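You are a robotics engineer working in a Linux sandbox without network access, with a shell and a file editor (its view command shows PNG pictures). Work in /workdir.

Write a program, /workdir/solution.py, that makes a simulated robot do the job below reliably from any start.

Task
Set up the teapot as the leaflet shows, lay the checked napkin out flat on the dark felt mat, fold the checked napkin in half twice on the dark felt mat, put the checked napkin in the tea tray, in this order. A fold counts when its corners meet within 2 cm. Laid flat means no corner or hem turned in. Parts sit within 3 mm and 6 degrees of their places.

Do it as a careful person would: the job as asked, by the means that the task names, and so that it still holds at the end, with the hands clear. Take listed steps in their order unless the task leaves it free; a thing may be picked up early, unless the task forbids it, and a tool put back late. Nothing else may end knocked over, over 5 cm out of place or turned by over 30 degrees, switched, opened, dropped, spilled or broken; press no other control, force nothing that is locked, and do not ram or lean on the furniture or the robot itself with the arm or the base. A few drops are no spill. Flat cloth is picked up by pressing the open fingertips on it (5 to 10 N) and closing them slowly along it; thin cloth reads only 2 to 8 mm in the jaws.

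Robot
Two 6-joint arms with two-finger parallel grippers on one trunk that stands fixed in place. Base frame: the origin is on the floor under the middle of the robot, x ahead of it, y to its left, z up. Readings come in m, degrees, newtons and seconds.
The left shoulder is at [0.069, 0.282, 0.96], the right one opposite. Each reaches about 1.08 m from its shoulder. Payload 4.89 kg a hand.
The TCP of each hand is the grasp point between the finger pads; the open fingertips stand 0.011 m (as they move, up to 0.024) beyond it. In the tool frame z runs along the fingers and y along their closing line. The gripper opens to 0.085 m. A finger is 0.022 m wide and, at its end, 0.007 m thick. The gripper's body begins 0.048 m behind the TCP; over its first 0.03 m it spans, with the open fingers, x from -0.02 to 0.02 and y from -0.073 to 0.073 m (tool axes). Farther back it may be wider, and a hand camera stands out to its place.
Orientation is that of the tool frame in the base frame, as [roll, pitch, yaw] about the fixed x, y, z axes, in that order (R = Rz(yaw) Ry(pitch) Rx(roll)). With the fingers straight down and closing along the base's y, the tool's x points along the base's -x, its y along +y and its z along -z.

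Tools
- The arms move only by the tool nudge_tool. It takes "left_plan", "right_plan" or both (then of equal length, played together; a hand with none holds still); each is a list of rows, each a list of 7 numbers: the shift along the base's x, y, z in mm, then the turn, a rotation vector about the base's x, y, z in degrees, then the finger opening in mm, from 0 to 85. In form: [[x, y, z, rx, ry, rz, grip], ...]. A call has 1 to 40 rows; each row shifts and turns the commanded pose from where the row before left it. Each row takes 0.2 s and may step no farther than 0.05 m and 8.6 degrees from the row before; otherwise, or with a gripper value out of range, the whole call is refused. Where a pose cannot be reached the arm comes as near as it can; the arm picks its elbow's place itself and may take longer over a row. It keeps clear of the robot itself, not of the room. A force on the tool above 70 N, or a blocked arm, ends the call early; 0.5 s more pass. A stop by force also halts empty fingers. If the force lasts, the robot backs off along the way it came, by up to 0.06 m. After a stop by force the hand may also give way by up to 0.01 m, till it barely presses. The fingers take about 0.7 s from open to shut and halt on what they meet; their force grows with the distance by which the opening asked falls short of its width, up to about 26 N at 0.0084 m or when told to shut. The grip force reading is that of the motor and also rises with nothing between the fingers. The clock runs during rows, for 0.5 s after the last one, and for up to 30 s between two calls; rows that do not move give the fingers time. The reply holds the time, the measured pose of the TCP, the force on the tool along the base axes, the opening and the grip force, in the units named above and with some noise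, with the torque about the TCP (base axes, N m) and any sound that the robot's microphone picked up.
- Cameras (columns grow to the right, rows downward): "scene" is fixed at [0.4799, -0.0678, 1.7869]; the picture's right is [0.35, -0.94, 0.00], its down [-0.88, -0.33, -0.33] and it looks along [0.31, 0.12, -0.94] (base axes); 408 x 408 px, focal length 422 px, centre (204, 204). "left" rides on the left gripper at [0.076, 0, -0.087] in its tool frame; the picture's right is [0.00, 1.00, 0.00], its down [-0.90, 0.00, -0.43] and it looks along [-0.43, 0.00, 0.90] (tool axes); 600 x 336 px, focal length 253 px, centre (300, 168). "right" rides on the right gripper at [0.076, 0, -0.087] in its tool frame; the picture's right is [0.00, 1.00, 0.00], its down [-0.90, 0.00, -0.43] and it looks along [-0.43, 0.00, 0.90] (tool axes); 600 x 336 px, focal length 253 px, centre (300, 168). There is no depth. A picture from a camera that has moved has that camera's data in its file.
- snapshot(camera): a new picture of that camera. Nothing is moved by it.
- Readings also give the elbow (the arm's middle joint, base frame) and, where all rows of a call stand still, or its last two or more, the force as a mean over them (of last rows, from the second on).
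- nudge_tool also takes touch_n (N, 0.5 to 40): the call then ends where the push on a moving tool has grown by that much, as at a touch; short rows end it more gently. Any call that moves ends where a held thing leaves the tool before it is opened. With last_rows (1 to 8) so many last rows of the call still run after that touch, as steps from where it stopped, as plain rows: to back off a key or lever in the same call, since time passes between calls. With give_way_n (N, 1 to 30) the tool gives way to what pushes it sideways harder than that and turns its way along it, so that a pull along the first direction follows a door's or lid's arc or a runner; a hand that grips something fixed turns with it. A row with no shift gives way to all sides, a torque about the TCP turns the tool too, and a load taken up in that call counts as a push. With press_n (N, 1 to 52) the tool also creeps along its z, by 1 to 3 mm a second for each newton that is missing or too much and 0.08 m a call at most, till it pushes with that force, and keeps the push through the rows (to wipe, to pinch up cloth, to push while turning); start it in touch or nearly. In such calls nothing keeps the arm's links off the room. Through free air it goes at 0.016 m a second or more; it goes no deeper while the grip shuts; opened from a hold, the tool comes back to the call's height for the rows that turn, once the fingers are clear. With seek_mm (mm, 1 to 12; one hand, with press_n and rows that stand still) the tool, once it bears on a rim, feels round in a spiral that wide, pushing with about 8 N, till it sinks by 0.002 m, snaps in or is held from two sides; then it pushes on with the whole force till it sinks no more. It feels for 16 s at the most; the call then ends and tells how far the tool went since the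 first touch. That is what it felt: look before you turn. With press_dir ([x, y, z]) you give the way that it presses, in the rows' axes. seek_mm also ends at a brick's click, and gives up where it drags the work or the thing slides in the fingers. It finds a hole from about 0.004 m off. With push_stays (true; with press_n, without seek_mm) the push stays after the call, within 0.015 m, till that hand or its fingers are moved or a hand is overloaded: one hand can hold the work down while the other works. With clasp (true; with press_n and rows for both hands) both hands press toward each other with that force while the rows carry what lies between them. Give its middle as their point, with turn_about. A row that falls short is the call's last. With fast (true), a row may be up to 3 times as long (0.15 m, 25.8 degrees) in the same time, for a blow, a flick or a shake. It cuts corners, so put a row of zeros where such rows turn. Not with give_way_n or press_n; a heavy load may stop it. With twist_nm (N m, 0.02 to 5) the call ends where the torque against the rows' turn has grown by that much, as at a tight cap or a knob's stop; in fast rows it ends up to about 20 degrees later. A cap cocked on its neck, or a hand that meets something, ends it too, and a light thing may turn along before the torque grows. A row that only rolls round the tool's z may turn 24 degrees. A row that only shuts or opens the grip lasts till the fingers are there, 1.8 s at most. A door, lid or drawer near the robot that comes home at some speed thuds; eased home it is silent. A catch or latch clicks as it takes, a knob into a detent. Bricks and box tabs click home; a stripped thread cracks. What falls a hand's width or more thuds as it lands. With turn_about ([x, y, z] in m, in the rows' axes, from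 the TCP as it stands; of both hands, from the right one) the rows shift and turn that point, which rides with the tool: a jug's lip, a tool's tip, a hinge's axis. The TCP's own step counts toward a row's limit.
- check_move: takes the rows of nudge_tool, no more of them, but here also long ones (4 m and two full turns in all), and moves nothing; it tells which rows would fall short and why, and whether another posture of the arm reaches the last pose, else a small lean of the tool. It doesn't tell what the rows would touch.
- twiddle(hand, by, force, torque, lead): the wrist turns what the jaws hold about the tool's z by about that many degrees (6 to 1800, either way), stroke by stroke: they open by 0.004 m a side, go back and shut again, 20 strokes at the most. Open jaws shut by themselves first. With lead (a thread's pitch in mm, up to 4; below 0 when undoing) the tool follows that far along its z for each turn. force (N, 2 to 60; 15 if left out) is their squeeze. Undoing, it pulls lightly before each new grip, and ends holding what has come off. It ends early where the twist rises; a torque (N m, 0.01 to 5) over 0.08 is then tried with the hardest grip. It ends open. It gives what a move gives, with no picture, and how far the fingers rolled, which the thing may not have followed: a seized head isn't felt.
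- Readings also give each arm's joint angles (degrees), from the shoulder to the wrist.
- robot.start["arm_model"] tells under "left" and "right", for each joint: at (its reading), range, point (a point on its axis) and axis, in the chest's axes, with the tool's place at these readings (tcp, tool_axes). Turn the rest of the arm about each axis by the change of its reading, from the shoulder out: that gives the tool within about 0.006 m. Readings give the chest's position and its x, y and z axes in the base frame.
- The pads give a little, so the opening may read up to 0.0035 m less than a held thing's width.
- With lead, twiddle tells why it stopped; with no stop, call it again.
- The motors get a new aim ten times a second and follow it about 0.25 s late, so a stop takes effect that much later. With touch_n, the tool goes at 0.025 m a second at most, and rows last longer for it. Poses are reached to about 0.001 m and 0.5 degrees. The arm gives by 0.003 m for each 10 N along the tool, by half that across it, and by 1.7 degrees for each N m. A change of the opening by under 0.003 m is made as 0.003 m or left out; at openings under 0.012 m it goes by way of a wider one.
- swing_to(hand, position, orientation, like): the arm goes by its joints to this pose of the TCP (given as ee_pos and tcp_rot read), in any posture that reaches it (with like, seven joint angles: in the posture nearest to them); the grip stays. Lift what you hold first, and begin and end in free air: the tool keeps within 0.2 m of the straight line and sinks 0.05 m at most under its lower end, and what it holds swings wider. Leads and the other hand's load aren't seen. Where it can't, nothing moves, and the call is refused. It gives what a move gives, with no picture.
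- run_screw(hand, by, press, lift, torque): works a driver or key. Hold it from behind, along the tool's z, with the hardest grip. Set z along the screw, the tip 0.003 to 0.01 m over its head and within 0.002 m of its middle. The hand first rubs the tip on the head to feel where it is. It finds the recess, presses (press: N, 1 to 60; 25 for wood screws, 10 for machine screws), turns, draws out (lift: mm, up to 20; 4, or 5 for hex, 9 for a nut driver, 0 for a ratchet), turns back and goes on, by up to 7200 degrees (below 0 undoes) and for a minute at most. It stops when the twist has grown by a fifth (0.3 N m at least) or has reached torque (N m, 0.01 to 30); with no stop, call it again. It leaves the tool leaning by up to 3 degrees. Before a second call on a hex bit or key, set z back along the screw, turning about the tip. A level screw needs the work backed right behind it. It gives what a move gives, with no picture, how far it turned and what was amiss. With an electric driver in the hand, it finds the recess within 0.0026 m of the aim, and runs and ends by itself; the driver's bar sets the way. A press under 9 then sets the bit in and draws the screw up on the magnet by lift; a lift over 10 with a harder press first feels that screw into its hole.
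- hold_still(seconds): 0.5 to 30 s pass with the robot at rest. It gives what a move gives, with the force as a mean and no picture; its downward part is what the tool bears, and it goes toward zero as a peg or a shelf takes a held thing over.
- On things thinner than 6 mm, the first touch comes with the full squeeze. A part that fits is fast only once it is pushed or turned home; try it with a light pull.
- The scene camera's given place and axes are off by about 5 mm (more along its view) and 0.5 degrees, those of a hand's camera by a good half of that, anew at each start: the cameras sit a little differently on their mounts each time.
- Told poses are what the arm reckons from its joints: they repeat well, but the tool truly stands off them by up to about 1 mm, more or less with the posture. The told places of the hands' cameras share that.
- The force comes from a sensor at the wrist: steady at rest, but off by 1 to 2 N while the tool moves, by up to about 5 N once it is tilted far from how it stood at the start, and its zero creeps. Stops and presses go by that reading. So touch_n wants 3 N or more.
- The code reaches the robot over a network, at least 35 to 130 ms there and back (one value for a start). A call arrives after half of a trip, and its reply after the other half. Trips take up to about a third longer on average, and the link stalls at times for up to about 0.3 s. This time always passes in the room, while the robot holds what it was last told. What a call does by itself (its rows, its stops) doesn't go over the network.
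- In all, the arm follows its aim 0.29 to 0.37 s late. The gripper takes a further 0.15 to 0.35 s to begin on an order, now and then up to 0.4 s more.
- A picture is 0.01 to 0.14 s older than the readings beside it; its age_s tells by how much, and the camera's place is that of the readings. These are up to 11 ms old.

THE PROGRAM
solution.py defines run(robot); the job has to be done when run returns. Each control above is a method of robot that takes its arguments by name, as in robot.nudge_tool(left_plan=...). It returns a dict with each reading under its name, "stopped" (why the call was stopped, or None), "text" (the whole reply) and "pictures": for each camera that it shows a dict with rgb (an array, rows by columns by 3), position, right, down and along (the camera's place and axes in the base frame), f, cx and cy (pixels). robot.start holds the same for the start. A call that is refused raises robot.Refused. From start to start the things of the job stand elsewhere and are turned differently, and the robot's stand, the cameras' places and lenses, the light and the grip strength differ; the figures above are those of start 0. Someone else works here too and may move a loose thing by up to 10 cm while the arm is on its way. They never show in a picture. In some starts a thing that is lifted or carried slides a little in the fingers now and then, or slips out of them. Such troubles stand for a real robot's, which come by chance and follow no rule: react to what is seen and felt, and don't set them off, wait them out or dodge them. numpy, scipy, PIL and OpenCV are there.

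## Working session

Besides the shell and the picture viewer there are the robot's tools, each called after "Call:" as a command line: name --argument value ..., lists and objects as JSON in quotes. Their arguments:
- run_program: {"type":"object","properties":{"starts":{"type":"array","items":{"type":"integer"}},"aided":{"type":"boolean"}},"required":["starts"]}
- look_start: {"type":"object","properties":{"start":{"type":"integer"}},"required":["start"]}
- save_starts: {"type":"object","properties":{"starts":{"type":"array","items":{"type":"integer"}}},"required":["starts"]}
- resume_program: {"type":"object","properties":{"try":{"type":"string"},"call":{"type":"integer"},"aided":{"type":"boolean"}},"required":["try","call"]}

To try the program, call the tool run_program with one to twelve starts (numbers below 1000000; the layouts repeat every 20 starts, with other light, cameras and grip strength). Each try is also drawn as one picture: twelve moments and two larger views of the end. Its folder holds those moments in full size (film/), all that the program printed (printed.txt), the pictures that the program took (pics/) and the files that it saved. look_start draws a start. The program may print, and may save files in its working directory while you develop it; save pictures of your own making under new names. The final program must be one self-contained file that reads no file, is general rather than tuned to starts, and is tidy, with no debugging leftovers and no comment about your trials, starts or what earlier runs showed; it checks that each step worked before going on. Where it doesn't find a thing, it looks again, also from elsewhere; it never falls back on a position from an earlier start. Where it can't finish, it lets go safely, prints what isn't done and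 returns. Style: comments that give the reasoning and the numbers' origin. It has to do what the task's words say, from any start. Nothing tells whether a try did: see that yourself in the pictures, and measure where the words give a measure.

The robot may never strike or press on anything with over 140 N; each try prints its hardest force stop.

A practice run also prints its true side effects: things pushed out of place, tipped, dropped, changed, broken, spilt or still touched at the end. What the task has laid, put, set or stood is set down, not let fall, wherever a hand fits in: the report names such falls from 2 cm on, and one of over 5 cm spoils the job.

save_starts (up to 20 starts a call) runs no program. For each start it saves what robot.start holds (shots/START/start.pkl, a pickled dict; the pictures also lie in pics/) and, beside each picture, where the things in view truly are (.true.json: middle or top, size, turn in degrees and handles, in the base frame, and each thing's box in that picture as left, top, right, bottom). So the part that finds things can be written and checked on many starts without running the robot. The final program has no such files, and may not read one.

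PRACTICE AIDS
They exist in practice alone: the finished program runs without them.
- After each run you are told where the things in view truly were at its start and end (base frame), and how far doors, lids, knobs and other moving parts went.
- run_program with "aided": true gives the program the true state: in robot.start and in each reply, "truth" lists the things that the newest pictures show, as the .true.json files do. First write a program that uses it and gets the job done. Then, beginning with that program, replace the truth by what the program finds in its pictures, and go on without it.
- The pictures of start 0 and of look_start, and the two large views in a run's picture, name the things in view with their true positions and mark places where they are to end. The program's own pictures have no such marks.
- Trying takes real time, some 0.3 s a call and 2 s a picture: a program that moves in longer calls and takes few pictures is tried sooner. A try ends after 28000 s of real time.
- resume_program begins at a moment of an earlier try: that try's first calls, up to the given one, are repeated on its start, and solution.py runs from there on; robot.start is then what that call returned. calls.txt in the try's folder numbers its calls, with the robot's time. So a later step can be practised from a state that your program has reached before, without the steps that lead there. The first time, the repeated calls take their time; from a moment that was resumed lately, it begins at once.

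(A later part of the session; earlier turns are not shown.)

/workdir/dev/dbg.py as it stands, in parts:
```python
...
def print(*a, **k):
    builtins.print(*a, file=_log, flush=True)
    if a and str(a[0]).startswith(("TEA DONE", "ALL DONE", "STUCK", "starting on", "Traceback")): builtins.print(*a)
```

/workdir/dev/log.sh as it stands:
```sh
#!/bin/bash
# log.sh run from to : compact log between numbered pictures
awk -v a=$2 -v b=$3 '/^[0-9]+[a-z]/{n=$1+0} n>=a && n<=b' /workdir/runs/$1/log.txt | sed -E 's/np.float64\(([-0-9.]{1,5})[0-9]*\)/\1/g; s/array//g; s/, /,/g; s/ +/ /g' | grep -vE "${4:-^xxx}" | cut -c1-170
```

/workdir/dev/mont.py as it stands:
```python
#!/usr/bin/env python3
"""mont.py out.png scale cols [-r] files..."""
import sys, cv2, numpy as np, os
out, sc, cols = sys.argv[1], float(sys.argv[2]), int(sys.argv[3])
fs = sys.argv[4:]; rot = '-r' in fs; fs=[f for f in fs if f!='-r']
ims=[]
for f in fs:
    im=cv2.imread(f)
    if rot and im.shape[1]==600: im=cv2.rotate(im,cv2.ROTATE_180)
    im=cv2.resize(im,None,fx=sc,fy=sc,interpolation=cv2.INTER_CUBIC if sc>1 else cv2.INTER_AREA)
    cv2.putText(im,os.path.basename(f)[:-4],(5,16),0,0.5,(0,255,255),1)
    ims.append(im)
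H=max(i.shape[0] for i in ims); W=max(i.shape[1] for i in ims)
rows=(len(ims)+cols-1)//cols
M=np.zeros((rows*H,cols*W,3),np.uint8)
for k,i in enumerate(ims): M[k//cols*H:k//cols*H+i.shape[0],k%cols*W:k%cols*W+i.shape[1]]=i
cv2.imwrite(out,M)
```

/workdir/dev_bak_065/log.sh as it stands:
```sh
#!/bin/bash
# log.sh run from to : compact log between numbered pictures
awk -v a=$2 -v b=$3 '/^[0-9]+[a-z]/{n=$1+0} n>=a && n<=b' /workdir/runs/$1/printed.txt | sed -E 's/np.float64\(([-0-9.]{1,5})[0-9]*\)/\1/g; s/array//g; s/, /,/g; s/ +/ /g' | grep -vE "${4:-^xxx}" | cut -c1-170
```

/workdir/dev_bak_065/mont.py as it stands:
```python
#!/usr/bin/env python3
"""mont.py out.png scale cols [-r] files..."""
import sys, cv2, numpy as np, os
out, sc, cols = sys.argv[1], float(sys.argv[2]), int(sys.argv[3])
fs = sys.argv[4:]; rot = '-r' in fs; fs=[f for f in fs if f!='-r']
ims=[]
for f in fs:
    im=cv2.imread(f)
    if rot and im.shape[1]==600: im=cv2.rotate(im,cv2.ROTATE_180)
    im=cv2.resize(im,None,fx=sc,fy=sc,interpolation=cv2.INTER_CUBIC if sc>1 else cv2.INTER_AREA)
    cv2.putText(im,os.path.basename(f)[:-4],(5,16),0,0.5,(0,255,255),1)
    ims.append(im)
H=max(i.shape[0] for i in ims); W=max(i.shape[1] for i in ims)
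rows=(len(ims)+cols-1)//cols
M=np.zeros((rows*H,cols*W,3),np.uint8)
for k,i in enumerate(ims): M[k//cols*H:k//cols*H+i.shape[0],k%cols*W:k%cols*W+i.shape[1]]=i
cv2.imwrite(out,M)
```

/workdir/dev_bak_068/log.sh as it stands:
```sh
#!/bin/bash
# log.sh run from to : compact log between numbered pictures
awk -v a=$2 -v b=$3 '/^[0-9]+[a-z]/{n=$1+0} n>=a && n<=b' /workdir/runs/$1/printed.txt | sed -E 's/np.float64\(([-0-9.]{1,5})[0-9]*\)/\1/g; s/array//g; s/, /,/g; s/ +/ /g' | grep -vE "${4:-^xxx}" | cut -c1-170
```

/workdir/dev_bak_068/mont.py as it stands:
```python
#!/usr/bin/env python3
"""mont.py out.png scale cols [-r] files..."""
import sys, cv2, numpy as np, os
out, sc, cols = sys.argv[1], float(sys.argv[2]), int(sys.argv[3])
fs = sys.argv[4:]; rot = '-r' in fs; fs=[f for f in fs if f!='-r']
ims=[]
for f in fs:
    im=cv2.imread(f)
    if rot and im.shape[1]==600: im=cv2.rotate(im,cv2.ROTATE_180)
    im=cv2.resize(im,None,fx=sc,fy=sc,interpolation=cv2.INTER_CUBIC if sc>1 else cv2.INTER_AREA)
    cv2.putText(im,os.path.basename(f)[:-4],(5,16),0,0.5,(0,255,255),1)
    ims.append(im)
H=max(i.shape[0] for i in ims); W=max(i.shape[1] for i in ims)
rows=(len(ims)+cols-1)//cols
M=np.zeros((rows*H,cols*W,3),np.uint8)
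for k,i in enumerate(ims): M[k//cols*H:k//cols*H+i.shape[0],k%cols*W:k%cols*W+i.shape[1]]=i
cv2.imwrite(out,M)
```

View /workdir/v/a.png

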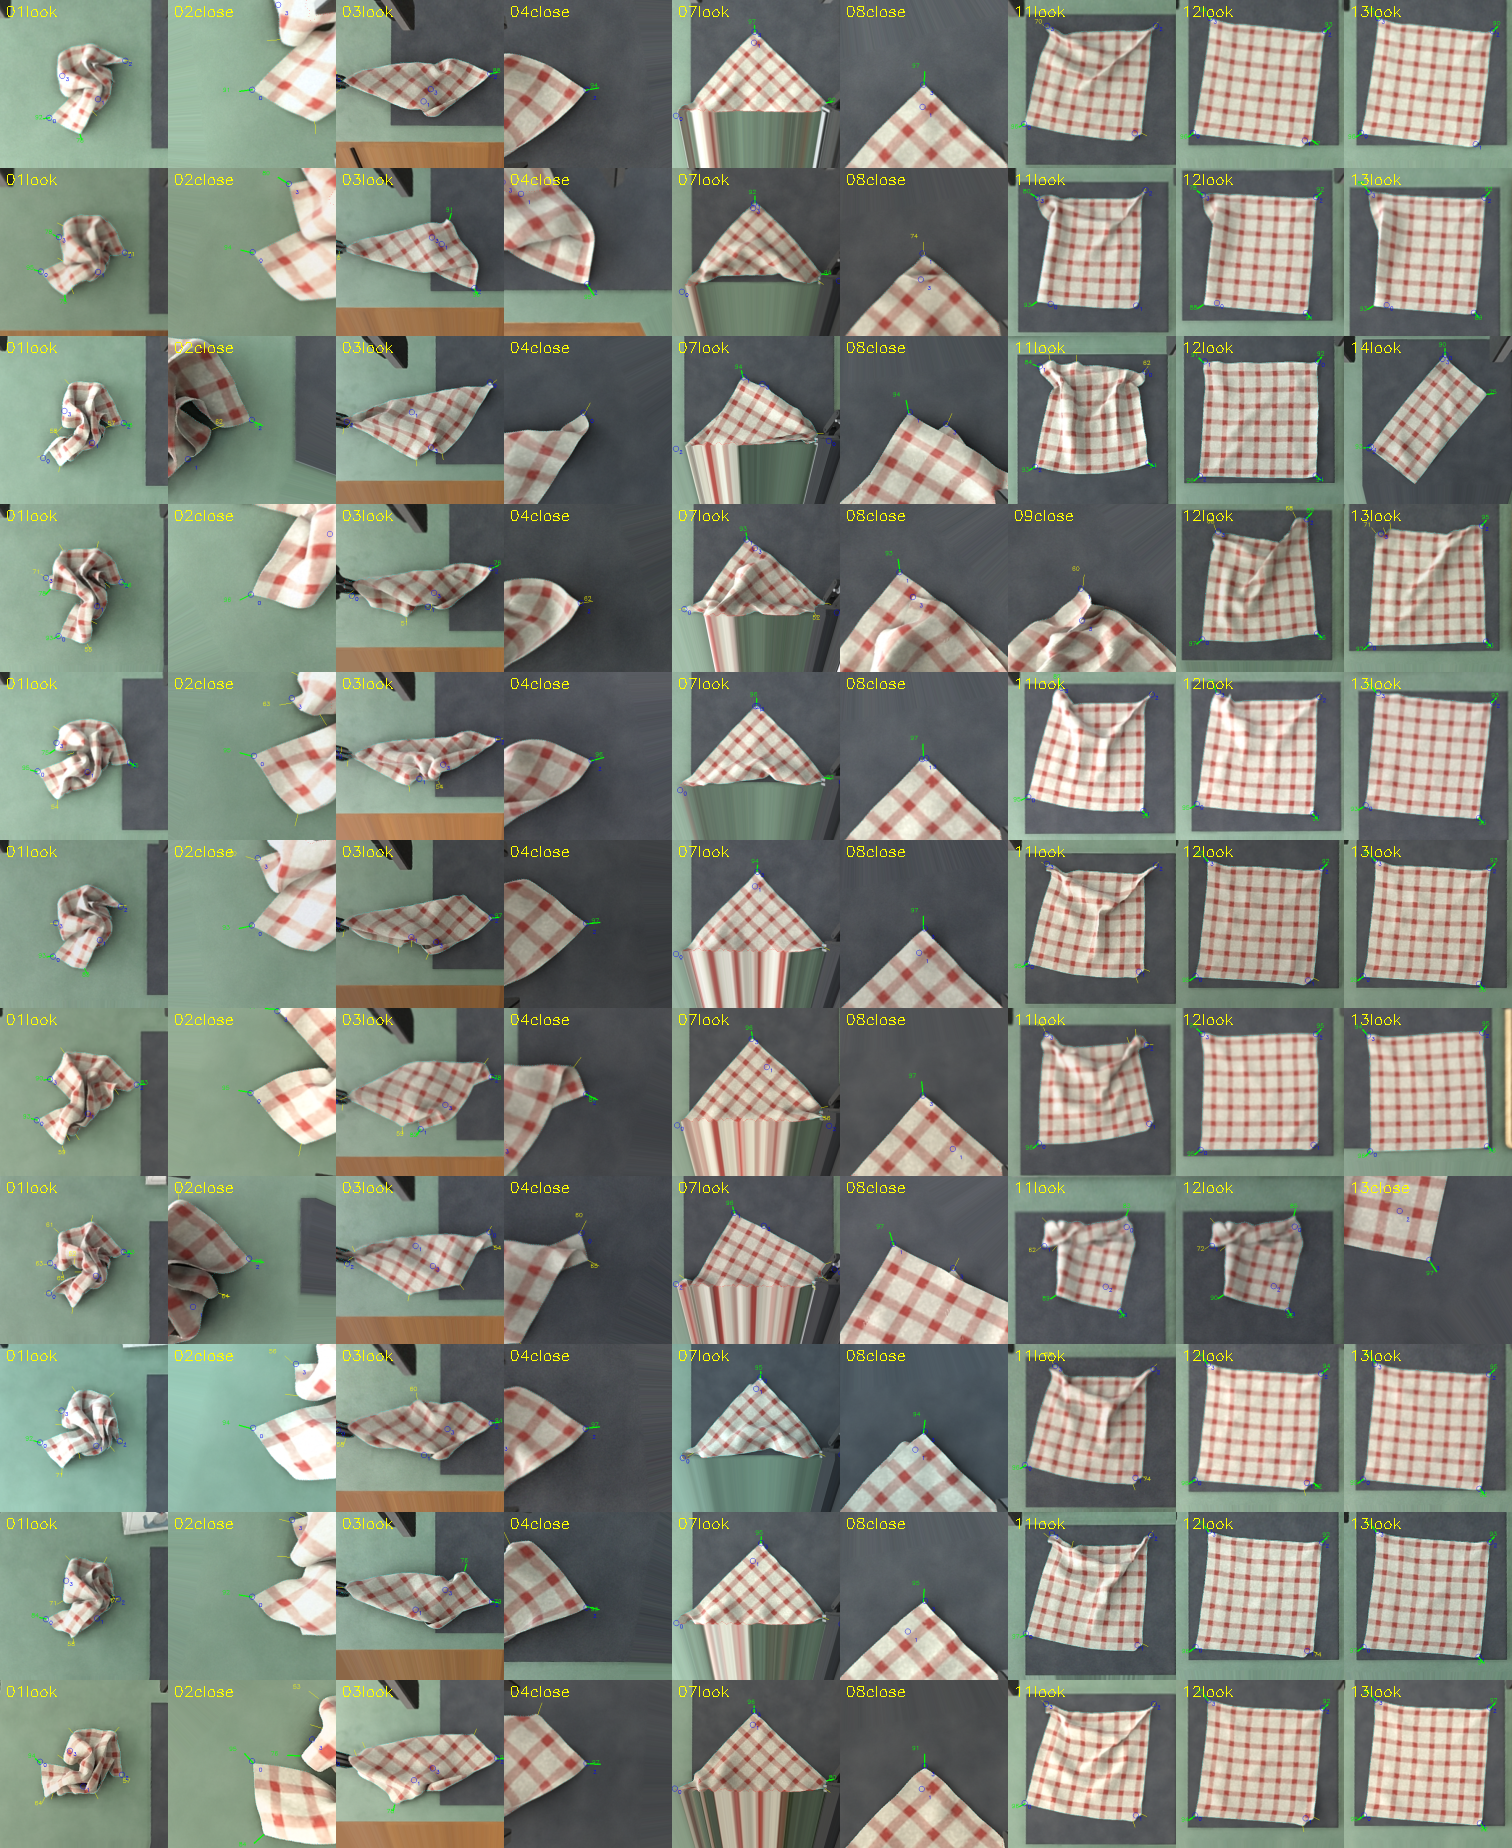

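```bash
cd /workdir/dev; for s in 0 10 11 14 17 18 19 3; do echo "-- $s"; grep -E "^(01look|03look|05hang|06hang|07look|09hang|10hang|11look|12look|13look)" ../runs/069_start$s/log.txt | python -c "
import sys,re,ast
for l in sys.stdin:
    m=re.match(r'(\w+) .*?K (\[\[.*?\]\])',l); K=ast.literal_eval(m[2]); print(m[1][:3],*[str(K[i]).replace(' ','') for i in (1,3)],end=' | ')
print()"; done
```

```text
-- 0
01l [764,375,743] [820,459,741] | 03l [705,170,745] [730,149,758] | 05h [961,100,810] [978,96,803] | 06h [808,97,744] [834,96,744] | 07l [808,97,744] [834,96,744] | 09h [577,-11,815] [591,187,1071] | 10h [722,-8,757] [984,189,758] | 11l [722,-8,757] [978,197,744] | 12l [660,-25,757] [949,195,744] | 13l [651,-31,761] [949,195,744] | 
-- 10
01l [784,232,743] [854,306,741] | 03l [690,189,743] [718,124,772] | 05h [975,5,795] [1002,-5,793] | 06h [828,-4,744] [829,-9,744] | 07l [828,-4,744] [829,-9,744] | 09h [565,-125,799] [553,93,1067] | 10h [702,-131,750] [962,86,785] | 11l [702,-131,750] [993,62,749] | 12l [688,-139,750] [980,88,744] | 13l [701,-136,750] [1001,104,744] | 
-- 11
01l [780,262,743] [821,366,741] | 03l [723,200,740] [708,136,756] | 05h [964,0,809] [987,-7,801] | 06h [798,-3,743] [829,-8,751] | 07l [798,-3,743] [829,-9,751] | 09h [586,-120,816] [594,84,1068] | 10h [723,-120,756] [985,84,757] | 11l [723,-120,756] [977,95,749] | 12l [666,-134,755] [945,101,753] | 13l [657,-142,754] [945,101,753] | 
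-- 14
01l [814,223,741] [896,313,741] | 03l [674,185,744] [733,126,741] | 05h [989,-86,830] [1011,-45,786] | 06h [769,-88,743] [834,-52,747] | 07l [769,-88,743] [834,-52,747] | 09h [571,-196,860] [597,44,1058] | 10h [769,-206,755] [981,43,750] | 11l [769,-206,755] [984,37,744] | 12l [675,-208,755] [934,51,752] | 13l [653,-244,754] [913,34,751] | 
-- 17
01l [838,269,741] [922,352,741] | 03l [695,187,744] [757,130,744] | 05h [970,-1,796] [994,-12,795] | 06h [807,-6,744] [830,-15,753] | 07l [807,-6,744] [830,-16,753] | 09h [569,-112,813] [576,83,1077] | 10h [718,-112,757] [978,84,776] | 11l [718,-112,757] [985,77,745] | 12l [670,-131,758] [945,99,755] | 13l [653,-144,757] [943,98,755] | 
-- 18
01l [838,275,743] [928,349,741] | 03l [703,197,741] [744,121,764] | 05h [953,12,820] [986,-15,802] | 06h [787,5,743] [826,-14,752] | 07l [787,5,743] [826,-15,752] | 09h [569,-114,817] [571,76,1077] | 10h [717,-116,756] [975,80,777] | 11l [717,-116,756] [984,86,744] | 12l [669,-130,758] [948,98,753] | 13l [655,-139,755] [948,98,753] | 
-- 19
01l [805,308,741] [890,340,741] | 03l [707,212,741] [731,161,757] | 05h [962,11,817] [979,8,809] | 06h [800,3,743] [828,0,751] | 07l [799,3,743] [827,0,751] | 09h [586,-122,809] [586,95,1068] | 10h [715,-112,755] [980,94,763] | 11l [715,-112,755] [977,98,751] | 12l [669,-128,761] [946,97,751] | 13l [653,-147,755] [943,96,751] | 
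-- 3
01l [749,270,743] [832,363,741] | 03l [756,119,754] [776,145,743] | 05h [982,-3,790] [1019,0,802] | 06h [836,-2,744] [815,0,769] | 07l [836,-2,744] [814,0,770] | 09h [571,-130,803] [580,94,1059] | 10h [711,-131,755] [956,95,765] | 11l [711,-131,755] [956,96,764] | 12l [666,-144,754] [933,93,766] | 13l [705,-146,754] [981,97,760] | 
```

```bash
cd /workdir/runs; L=""; for s in 0 5 7 10 11 14 17 18 16; do n=$(ls 069_start$s | grep -E "^[0-9]+f2" | sort -n | head -1); k=${n%%f2*}; L="$L 069_start$s/$(printf %02d $((k-1)))close.png 069_start$s/$n"; done; python - $L <<'E'
import sys,cv2,numpy as np
ims=[]
for f in sys.argv[1:]:
    im=cv2.imread(f)
    im=im[80:320,80:320] if 'close' in f else im[20:260,80:320]
    im=cv2.resize(im,(300,300),interpolation=cv2.INTER_CUBIC); cv2.putText(im,f[9:-4],(2,14),0,0.5,(0,255,255),1); ims.append(im)
cv2.imwrite('../v/a.png',np.vstack([np.hstack(ims[i:i+6]) for i in range(0,18,6)]))
E
for s in 0 5 7 10 11 14 17 18 16; do grep -E -m1 -B5 "^[0-9]+f2" 069_start$s/log.txt | grep -E "^(edge|shut|[0-9]+close)" | tail -4| sed -E 's/np.float64\(([-0-9.]{1,5})[0-9]*\)/\1/g; s/array//g; s/, /,/g; s/ +/ /g; s/t [0-9.]+ open.*K//; s/([0-9]\.[0-9])[0-9]+/\1/g' | tr '\n' ' '; echo; done
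```

```text
edge right [-0.0 0.0 0.4] 18close  [[762,231,744],[928,36,744],[950,33,753],[766,225,745]] near 24.0 all 273.0 edge left [4.8 5.5 6.8] shut [('right',2.0,4.0),('left',0.7,25.7)] 
edge right [-1.9 -1.5 -1.0] 17close  [[951,-45,757],[749,121,752],[746,128,753],[957,-42,744]] near 15.0 all 271.0 edge left [2.0 2.6 3.0] shut [('right',1.6,27.9),('left',3.5,5.0)] 
edge right [-2.4 -1.1 -0.3] 21close  [[746,131,745],[958,-41,744],[954,-40,745],[742,107,768]] near 33.0 all 273.0 edge left [4.6 5.9 7.6] shut [('right',2.1,17.2),('left',2.3,8.9)] 
edge right [-3.2 -2.2 -1.7] 17close  [[743,132,744],[958,-38,744],[958,-39,750],[746,125,747]] near 8.0 all 275.0 edge left [2.2 2.4 2.7] shut [('right',2.0,5.3),('left',2.5,34.7)] 
edge right [-0.9 -0.1 0.4] 18close  [[743,129,748],[956,-37,744],[958,-43,748],[747,122,750]] near 8.0 all 275.0 edge left [1.6 2.5 2.8] shut [('right',1.5,28.9),('left',2.4,29.7)] 
edge right [-2.9 -2.3 -1.1] 19close  [[739,78,744],[958,-80,744],[955,-84,745],[741,74,745]] near 5.0 all 270.0 edge left [4.3 5.2 5.8] shut [('right',2.0,21.8),('left',1.6,21.5)] 
edge right [0.0 0.5 1.0 ] 20close  [[746,131,744],[959,-39,744],[957,-42,749],[749,125,751]] near 10.0 all 273.0 edge left [1.0 1.4 2.4] shut [('right',1.6,33.4),('left',2.8,33.9)] 
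edge right [-1.6 -0.9 0.0] 18close  [[743,129,749],[932,-42,743],[956,-40,744],[749,124,749]] near 24.0 all 272.0 edge left [3.0 3.5 4.0] shut [('right',1.5,39.7),('left',2.1,8.8)] 
edge right [-2.2 -2.0 -1.7] 29close  [[960,-39,744],[955,-38,748],[743,125,745],[745,131,744]] near 6.0 all 274.0 edge left [5.7 6.0 6.4] shut [('right',4.0,5.7),('left',5.0,3.7)] 
```

View /workdir/v/a.png

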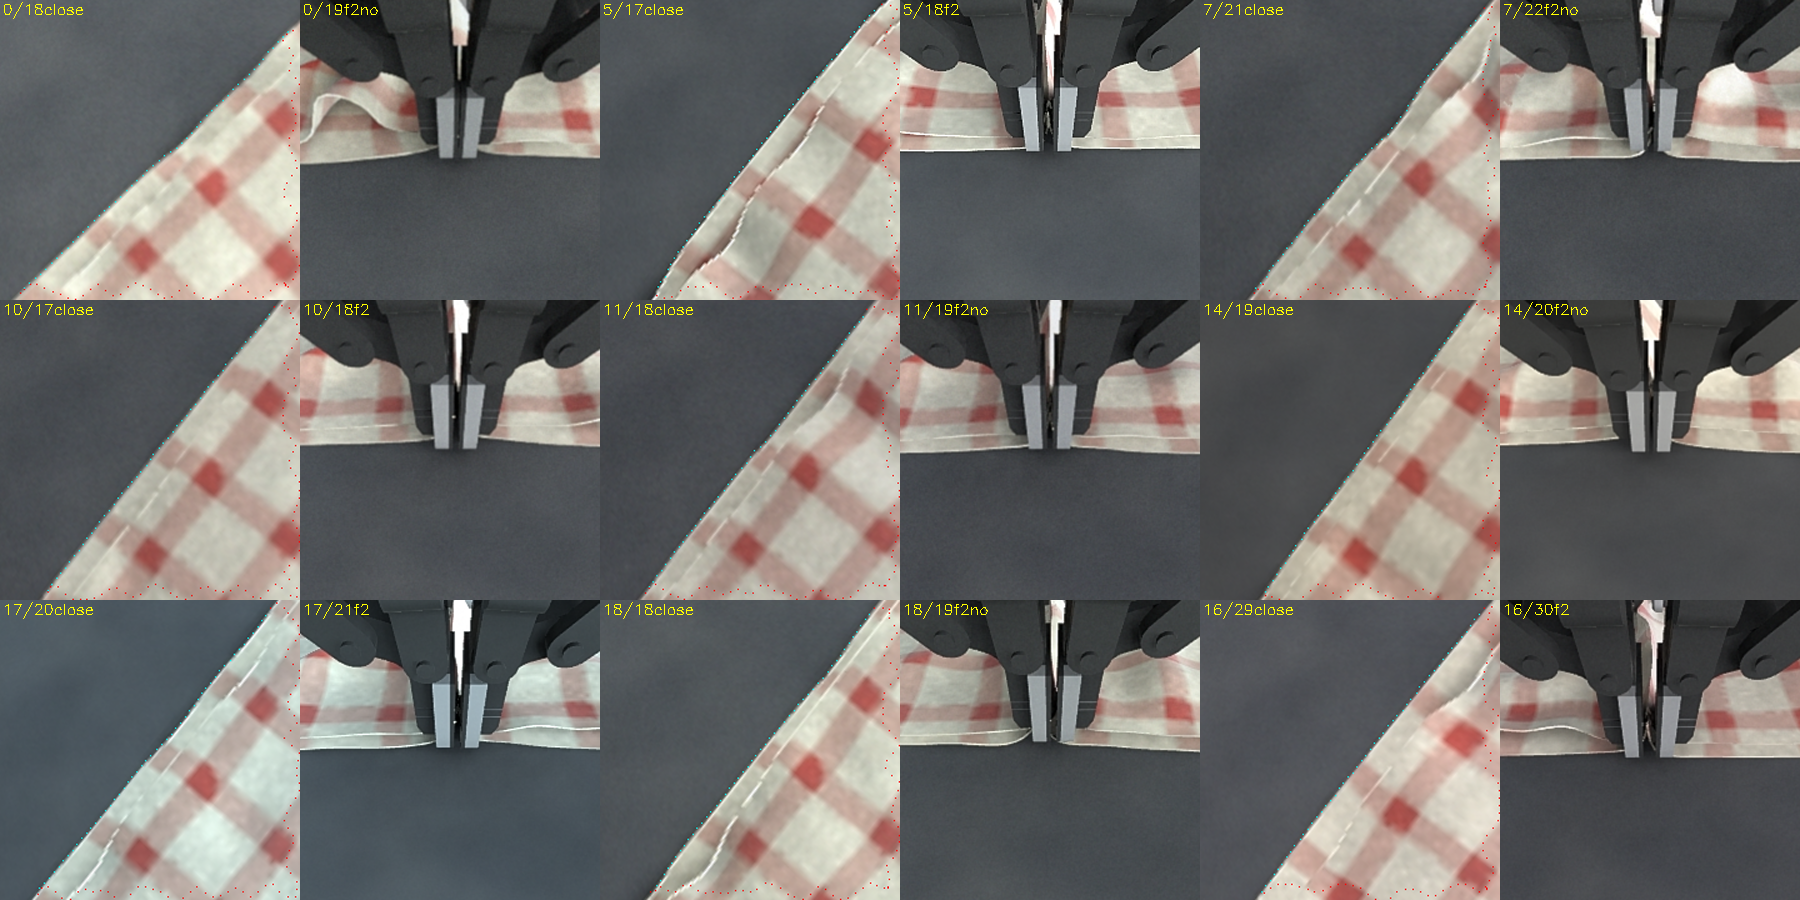

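```bash
cd /workdir/runs; ls 069_start11 | grep -E "^(2[6-9]|30)[a-z]+\.png" | tr '\n' ' '; python ../dev/mont.py ../v/a.png 0.6 7 069_start11/{26look,27nip,28look}.png 069_start17/{24look,25nip,26stow,27look}.png 069_start3/{11look,12look,13look,27look,28look,40look,42look}.png; cd ../dev; ./log.sh 069_start11 26 28; grep -E "teapot |follow tea w" ../runs/069_start8/log.txt | sed -E 's/array//g; s/ +/ /g; s/([0-9]\.[0-9]{3})[0-9]+/\1/g' | tail -22 | cut -c1-150; echo; grep -E "teapot |warmer " ../runs/069_start0/log.txt | sed -E 's/array//g; s/ +/ /g; s/([0-9]\.[0-9]{3})[0-9]+/\1/g' | tail -16 | cut -c1-150
```

```text
26look.png 27nip.png 28look.png 29close.png 30close.png 26look t 644.1 open 0.27 top 0.761 K [[900,-8,744],[897,-6,744],[893,-4,749],[891,-8,744]] near 7.0 all 9.0
folded? [0.1423 0.1463] 0.259 89.066 [ 0.827 -0.0737 0.7435]
27nip t 655.1 open 0.27 K [[900,-8,744],[897,-6,744],[894,-4,749],[891,-8,744]] tips [[421,449,986],[768,-53,745]] w [15.5,14.0]
shut [('right',6.0,6.4)]
lost stopped in row 6 (right hand): the held thing left the tool; the commanded pose is now the measured one [15.5,0.0]
starting on the napkin again: the napkin slipped
28look t 676.8 open 0.26 top 0.76 K [[903,-9,744],[900,-7,744],[896,-5,748],[893,-8,744]] near 6.0 all 10.0
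measure teapot [0.928 0.077 0.743] -20.1 1.361 0.864
measure teapot [0.928 0.077 0.743] 157.997 1.388 0.903
measure teapot [0.928 0.077 0.743] 158.069 1.39 0.896
take teapot left -36.536 5 6.3 None
refit teapot [ 0.218 -1.022 0.584] [-0.262 -1.182 -2.430] 0.889
measure teapot [ 0.828 -0.012 0.744 ] -159.534 0.635 0.881
take teapot right 27.942 0 6.9 None
refit teapot [-0.425 0.581 0.049] [-0.437 -0.226 0.137] 0.728
refit teapot [-0.267 14.176 -5.447] [ 9.400 0.545 -2.519 ] 0.607
insert teapot gap 3.853 tilt 0.205 slack 0.017
refit teapot [ 0.484 -0.821 -0.603 ] [ 1.509 -1.937 2.218 ] 0.288
measure teapot None 0.55
measure teapot None 0.55
measure teapot None 0.55
measure teapot None 0.55
measure teapot None 0.55
measure teapot None 0.55
measure teapot None 0.55
measure teapot None 0.55
STUCK Stuck('the teapot is not to be found')

take teapot right 10.445 5 6.8 None
refit teapot [-0.449 0.294 1.055] [-0.864 -0.760 1.060] 0.729
refit teapot [ 0.815 3.394 -0.549] [ 4.071 -0.100 -2.066] 0.746
follow warmer [ 0.074 -0.308 0. ] 0.0 0.898
insert teapot gap 1.808 tilt 0.282 slack 0.004
refit teapot [-1.440 -0.136 -1.437] [-0.193 -0.125 0.158] 0.656
sits teapot [-1.335 0.317 0.287] 0.218 0.23
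follow teapot [-0.362 -0.228 0. ] 0.0 0.509
measure teapot lid [0.783 0.055 0.743] 0.0 0.296 0.933
take teapot lid right 33.18 10 17.7 None
refit teapot lid [-0.132 -0.049 0.026] [-0.123 0.234 -0. ] 0.912
refit teapot lid [ 2.337 0.452 -0.997 ] [ 1.725 -8.165 0.002] 0.895
follow teapot [-5.611 0.163 0. ] 0.0 0.425
insert teapot lid gap -0.797 tilt 4.089 slack 0.007
refit teapot lid [-0.192 -0.220 0.829] [ 0.042 -0.122 -0. ] 0.867
sits teapot lid [-0.151 -0.350 0.034] 0 0.129
```

View /workdir/v/a.png

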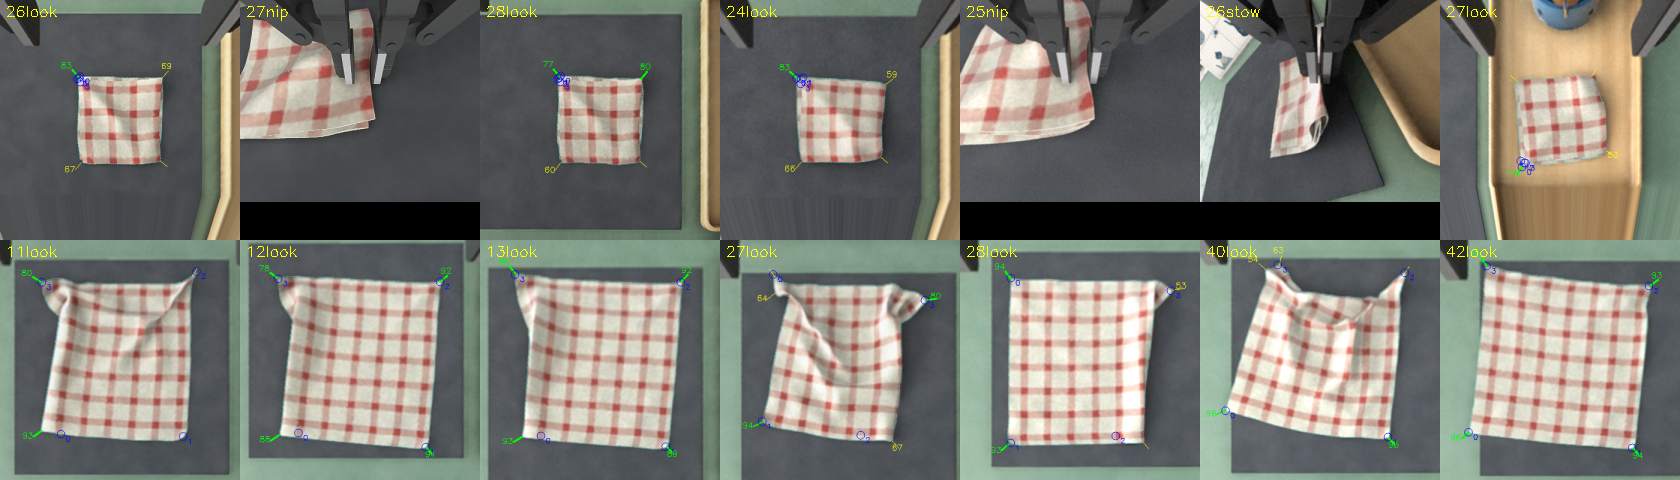

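```bash
cd /workdir/runs; cat ../dev/tl.py; ls 069_start8/pics | grep png | tail -22 | tr '\n' ' '; ls 069_start8/pics | tail -3; sed -n 1,229p ../dev/p2_things.py
```

```text
import pickle, json, numpy as np
np.set_printoptions(suppress=True,precision=2,linewidth=190)
def start(i): return pickle.load(open(f'/workdir/shots/{i}/start.pkl','rb'))
def truth(i):
    seen={}
    for c in ['scene','left','right']:
        for t in json.load(open(f'/workdir/shots/{i}/pics/000_{c}.true.json'))['things']:
            seen.setdefault(t['name']+('_top' if 'top' in t else ''),t)
    return seen
class RB:
    def __init__(s,st): s.start=st
import cv2, glob
def ld(path):
    """picture dict from a run's pics/NNN_cam(.png)"""
    path=path.replace('.png','')
    j=json.load(open(path+'.json'))
    j['rgb']=cv2.imread(path+'.png')[:,:,::-1].copy()
    return j
090_right.png 094_right.png 105_right.png 107_scene.png 110_left.png 114_left.png 117_left.png 122_left.png 131_scene.png 134_right.png 143_right.png 147_right.png 157_right.png 159_scene.png 161_right.png 163_right.png 167_right.png 169_right.png 173_left.png 175_left.png 178_left.png 181_left.png 178_left.png
181_left.json
181_left.png


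# ---------------------------------------------------------------- the things and how to find them
# Sizes are in mm, measured in calibrated close-ups. A thing's frame has its origin in the
# middle of its foot and z up; the pot's x runs toward its handle.

def circle(radius, z, count=24):
    angle = np.arange(count) * 2 * np.pi / count
    return np.c_[radius * np.cos(angle), radius * np.sin(angle), np.full(count, z)] * MM


def rectangle(half_x, half_y, z):
    corners = np.array([(half_x, half_y, z), (-half_x, half_y, z), (-half_x, -half_y, z), (half_x, -half_y, z)])
    return np.stack([corners, np.roll(corners, -1, axis=0)], 1) * MM


def resampled(line, step):
    line = np.array(line, float)
    run = np.r_[0, np.cumsum(np.linalg.norm(np.diff(line, axis=0), axis=1))]
    return np.stack([np.interp(np.arange(step / 2, run[-1], step), run, column) for column in line.T], 1)


def curve(corners):
    """A smooth (r, z) line through the corners, in steps of 0.05 mm."""
    r, z = np.array(corners, float).T
    heights = np.arange(z[0], z[-1], 0.05)
    return np.c_[CubicSpline(z, r)(heights), heights]


class Thing:
    """The shape and colours of something rigid.

    section: its cut through the axis as (r, z) corners; rings: circular edges (r, z);
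    flanks: curved sides as (r, z) lines from the bottom up; tubes: (x, z, radius) lines;
    bars: straight edges; probes: (points, colour, wanted) for the rough search;
    posts: (x, y, radius, top) cylinders that enclose it, for clearance checks.
    """

    def __init__(self, name, probes, posts=(), section=None, rings=(), flanks=(), tubes=(), bars=None,
                 yaws=(0.0,), grid=3.0):
        self.name, self.probes, self.rings, self.bars, self.yaws = name, probes, rings, bars, yaws
        self.grid, self.posts = grid * MM, np.array(posts).reshape(-1, 4) * MM
        self.flanks = [curve(flank) * MM for flank in flanks]
        self.tubes = [resampled(tube, 3.5) * MM for tube in tubes]
        self.solid = np.zeros((200, 140), np.uint8)  # half-millimetre cells, z by r
        if section is not None:
            cv2.fillPoly(self.solid, [np.round(np.array(section) * 2).astype(np.int32)], 1)
            self.solid = cv2.erode(self.solid, np.ones((3, 3)))
        self.turns = len(yaws) > 1

    def posts_at(self, pose):
        feet = pose.out(self.posts[:, :3] * (1, 1, 0))
        return np.c_[feet[:, :2], self.posts[:, 2], feet[:, 2] + self.posts[:, 3]]

    def blocks(self, points, eye):
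        """Which points this thing hides from the eye, all in its own frame."""
        way = points[:, None] + unit(eye - points)[:, None] * np.arange(2, 120, 1.5)[:, None] * MM
        r, z = np.hypot(way[..., 0], way[..., 1]) * 2 / MM, way[..., 2] * 2 / MM
        inside = (z >= 0) & (self.solid[np.clip(z, 0, 199).astype(int), np.minimum(r, 139).astype(int)] > 0)
        for tube in self.tubes:
            for x, height, radius in tube[::2]:
                inside |= np.linalg.norm(way - (x, 0, height), axis=-1) < radius - 1 * MM
        return inside.any(1)

    def edges(self, eye):
        """Points and tangents of the edges and silhouettes that face the eye, in its own frame."""
        found = [] if self.bars is None else [segments(self.bars, int(np.clip(apart(*self.bars[0]) / (4 * MM), 4, 40)))]
        for radius, z in self.rings:
            points = circle(radius, z, 48)
            found.append((points, unit(np.cross(UP, points))))
        for flank in self.flanks:
            dr, dz = unit(np.gradient(flank, axis=0)).T
            cosine = (flank[:, 0] + dr * (eye[2] - flank[:, 1]) / np.maximum(dz, 1e-3)) / apart(eye, (0, 0))
            real = np.abs(cosine) < 1
            for side in (1, -1) if real.any() else ():
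                angle = np.radians(heading(eye)) + side * np.arccos(cosine[real])
                out = np.c_[np.cos(angle), np.sin(angle), 0 * angle]
                points = out * flank[real, :1] + UP * flank[real, 1:]
                tangents = unit(np.cross(out * dz[real, None] - UP * dr[real, None], eye - points))
                run = np.r_[0, np.cumsum(np.linalg.norm(np.diff(points, axis=0), axis=1))]
                spaced = np.unique(run // (3 * MM), return_index=True)[1]
                found.append((points[spaced], tangents[spaced]))
        for tube in self.tubes:
            middle = np.c_[tube[:, 0], 0 * tube[:, 0], tube[:, 1]]
            along = unit(np.gradient(middle, axis=0))
            found += [(middle + side * tube[:, 2:] * unit(np.cross(along, eye - middle)), along) for side in (1, -1)]
        points, tangents = map(np.concatenate, zip(*found))
        seen = ~self.blocks(points, eye)
        return points[seen], tangents[seen]

    def outline(self, view, pose, others):
        """The edges that show in a picture; `others` are (thing, pose) pairs that may hide some."""
        points, tangents = self.edges(pose.into(view.camera.p))
        seen = view.shows(pose.out(points))
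        for thing, place in others:
            seen &= ~thing.blocks(place.into(pose.out(points)), place.into(view.camera.p))
        return points[seen], tangents[seen]

    def fit(self, view, pose, spread, others=(), reaches=(4, 2.5, 1.5, 1.5)):
        return fit_pose(view, lambda now: self.outline(view, now, others), pose, spread, reaches)

    def seek(self, view, poses, spread, others=()):
        """Fits from the first of the poses and, if that leaves doubt, from those others that
        have the most edges under them. Returns the best pose and its share, as fit_pose does."""
        best, best_share = self.fit(view, poses[0], spread, others)
        points, tangents = self.outline(view, poses[0], others)
        if best_share < 0.85 and len(points):
            spots, along = np.array([(pose.out(points), tangents @ pose.R.T) for pose in poses]).swapaxes(0, 1)
            for index in np.argsort(-view.edge_strength(*view.normals(spots, along), 1.0).mean(1))[:24:4]:
                pose, share = self.fit(view, poses[index], spread, others)
                if share > best_share + 0.06:
                    best, best_share = pose, share
        return best, best_share

    def likeness(self, view, places, R):
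        """0 to 1 for each of the places: how well the colours there fit this thing."""
        score = np.ones(len(places))
        for points, colour, wanted in self.probes:
            alive = np.flatnonzero(score > 0.08)
            score[score <= 0.08] = 0
            if len(alive):
                spots = places[alive, None] + points @ R.T
                if colour == "edge":
                    pixels, normals = view.normals(spots, np.cross(UP, points) @ R.T / MM / 25)
                    share = ramp(view.edge_strength(pixels, normals, 1.0).mean(1), 0.0, 0.6)
                else:
                    share = view.sample(view.colour(colour), view.pixel(spots)).mean(1)
                score[alive] *= share if wanted else 1 - share
        return score

    def candidates(self, view, low, high, z, count=4):
        """The likeliest upright poses with the foot at height z, between the corners low and high."""
        x, y = np.meshgrid(np.arange(low[0], high[0], self.grid), np.arange(low[1], high[1], self.grid))
        places = np.c_[x.ravel(), y.ravel(), np.full(x.size, z)]
        first, colour, _ = self.probes[0]  # the first probe does not depend on the turn: a quick sieve
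        places = places[view.sample(view.colour(colour), view.pixel(places[:, None] + first)).mean(1) > 0.3]
        scores = np.array([self.likeness(view, places, turned(yaw * UP)) for yaw in self.yaws])
        found = []
        while len(found) < count and scores.size and scores.max() > 0:
            turn, place = np.unravel_index(scores.argmax(), scores.shape)
            found.append((upright(places[place], self.yaws[turn]), scores.max()))
            scores[:, np.linalg.norm(places - places[place], axis=1) < 15 * MM] = 0
        return found


def all_round(points):
    """The points and their copies at each quarter turn."""
    return np.concatenate([np.array(points) @ turned(yaw * UP).T for yaw in (0, 90, 180, 270)]) * MM


def spokes(radii, z, beside=0.0):
    """Points along the four arms of the cross, or that far beside them."""
    return all_round([(r, side * beside, z) for r in radii for side in ((1, -1) if beside else (0,))])


def line_points(*points):
    return np.array(points, float) * MM


WARMER = Thing("warmer",
               probes=[(circle(53, 44, 12), "blue", True), (circle(25, 30, 12), "blue", True),
                       (circle(80, 20), "blue", False), (circle(56, 44), "edge", True)],
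               section=[(0, 0), (56, 0), (56, 44), (50, 44), (50, 6), (0, 6)], rings=[(55.9, 44), (49.8, 44)],
               flanks=[[(55.9, 6), (55.9, 42)]],
               bars=all_round([[(50.3, y, 44), (55.3, y, 44)] for y in (3.7, -3.7)]),  # the notches
               posts=[(*circle(53, 0, 48)[k, :2] / MM, 4, 44) for k in range(48)])
GLASS = Thing("tealight glass",
              probes=[(circle(14, 11, 8), "warm", True), (circle(21, 12, 16), "warm", True),
                      (circle(40, 6, 8)[::2], "white", False), (circle(23.4, 12), "edge", True)],
              section=[(0, 0), (22, 0), (23.4, 2), (23.4, 13), (20.5, 13), (20.5, 3), (0, 3)],
              rings=[(23.4, 13), (20.5, 13), (23.4, 2.2), (20.5, 2.6)], flanks=[[(23.4, 2), (23.4, 13)]],
              posts=[(0, 0, 23.5, 13)])
TEALIGHT = Thing("tealight",
                 probes=[(circle(7, 16, 6), "white", True), (circle(15, 16, 12), "white", True),
                         (circle(27, 16, 16), "white", False), (circle(19, 16), "edge", True)],
                 section=[(0, 0), (19, 0), (19, 16), (0, 16)], rings=[(19, 16), (19, 0.5)],
                 flanks=[[(19, 1), (19, 15)]], posts=[(0, 0, 19, 16)])
CROSS = Thing("warmer cross",
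              probes=[(circle(1, 14, 3), "line", True), (spokes((12, 20, 28), 14), "line", True),
                      (spokes((38, 46, 55), 14), "line", True), (spokes((22, 45), 14, 12), "line", False),
                      (spokes((72,), 14), "line", False)],
              bars=all_round([*([(6, y, 14), (59, y, 14)] for y in (2, -2)), [(60, -1, 14), (60, 1, 14)]]),
              posts=[(*p[:2] / MM, 5, 14) for p in spokes(range(0, 57, 8), 0)], yaws=np.arange(0, 90, 4.0), grid=2.0)
POT_SIDE = [(31.5, 2.4), (42.5, 8.4), (46.5, 16.4), (49.3, 27.4), (48.4, 38.4), (45.4, 50.4), (37.3, 62.4)]
POT = Thing("teapot",
            probes=[(circle(38, 62, 12), "blue", True), (circle(14, 76, 8), "blue", False),
                    (circle(25, 76), "edge", True), (circle(110, 40, 12), "blue", False),
                    (line_points((58, 0, 60), (66, 0, 60), (74, 0, 58), (80, 0, 45)), "blue", True),
                    (line_points((-60, 0, 32), (-68, 0, 42), (-75, 0, 56), (-81, 0, 66)), "blue", True),
                    (line_points((68, 16, 60), (68, -16, 60), (-72, 18, 48), (-72, -18, 48)), "blue", False)],
            section=[(0, 0), *POT_SIDE, (30, 69), (28, 76), (25, 76), (25, 68), (45, 40), (40, 8), (0, 4)],
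            rings=[(25, 76)], flanks=[POT_SIDE],
            tubes=[[(46, 58.2, 5.6), (66.8, 60.3, 5.6), (74.7, 56.6, 5.6), (78.4, 50.6, 5.6), (79.4, 35.9, 5.6),
                    (74.8, 26.5, 5.6), (69.8, 24, 5.6), (52, 20.9, 5.6)],
                   [(-53.4, 26.8, 9.1), (-66.2, 34.6, 7.8), (-69.5, 40.4, 7.2), (-73.7, 57.1, 5.8), (-83.8, 69.7, 4.9)]],
            posts=[(0, 0, 50, 50), (0, 0, 44, 62), (0, 0, 32, 76), (55, 0, 7, 65), (67, 0, 7, 65), (79, 0, 7, 62),
                   (-58, 0, 10, 42), (-70, 0, 8, 60), (-81, 0, 7, 75)], yaws=np.arange(0, 360, 6.0))
INFUSER = Thing("tea infuser",
                probes=[(circle(24.5, 60, 12), "grey", True), (circle(12, 60, 8), "grey", True),
                        (circle(24.5, 60), "line", True), (circle(27.5, 60), "edge", True),
                        (circle(21.7, 60), "edge", True), (circle(38, 60, 12), "blue", False)],
                section=[(0, 0), (21, 0), (23.8, 3), (23.8, 50), (27.5, 50.5), (27.5, 60), (21.7, 60), (21.7, 4), (0, 4)],
                rings=[(27.5, 60.2), (21.7, 60.2), (27.5, 50.5), (23.8, 3)], flanks=[[(23.8, 4), (23.8, 48)]],
                posts=[(0, 0, 27.5, 60)], grid=2.0)
LID = Thing("teapot lid",
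            probes=[(circle(10, 20, 6), "blue", True), (circle(22, 12, 12), "blue", True),
                    (circle(38, 10, 16), "blue", False), (circle(28, 10), "edge", True)],
            section=[(0, 0), (20, 0), (20, 6), (28, 7), (28, 10.3), (6.5, 16), (8.5, 28), (7, 33), (0, 33)],
            rings=[(28, 10.3)], flanks=[[(6.6, 17), (8.6, 27), (8.2, 31)]], posts=[(0, 0, 28, 14), (0, 0, 9, 33)])

MAT_HALF, MAT_THICK = 180.0, 3.0
MAT = Thing("felt mat",
            probes=[(circle(120, 0, 12), "felt", True), (segments(rectangle(168, 168, 0), 8)[0], "felt", True),
                    (segments(rectangle(192, 192, 0), 8)[0], "felt", False)],
            bars=rectangle(MAT_HALF, MAT_HALF, 0), yaws=np.arange(-45, 45, 5.0), grid=8.0)
TRAY_FLOOR, TRAY_INSIDE = 6.0, np.array([186.0, 111.0])
TRAY = Thing("tea tray",
             probes=[(circle(60, 6, 12), "warm", True), (segments(rectangle(185, 110, 24), 8)[0], "warm", True),
                     (segments(rectangle(215, 138, 10), 8)[0], "warm", False)],
             bars=rectangle(194, 119, 21), yaws=np.arange(-90, 90, 5.0), grid=8.0,
             posts=[(*p[:2] / MM, 7, 24) for p in segments(rectangle(190, 115, 0), 36)[0]])


def colour_cast(view, mat):
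    """The tint that a camera gives the grey felt."""
    x, y = np.meshgrid(*[np.linspace(-0.16, 0.16, 25)] * 2)
    points = mat.out(np.c_[x.ravel(), y.ravel(), 0 * x.ravel()])
    pixels = view.pixel(points[view.shows(points)])[None]
    return tuple(float(np.median(view.sample(tint, pixels))) + old for tint, old in zip(view.tint(), view.cast))
```

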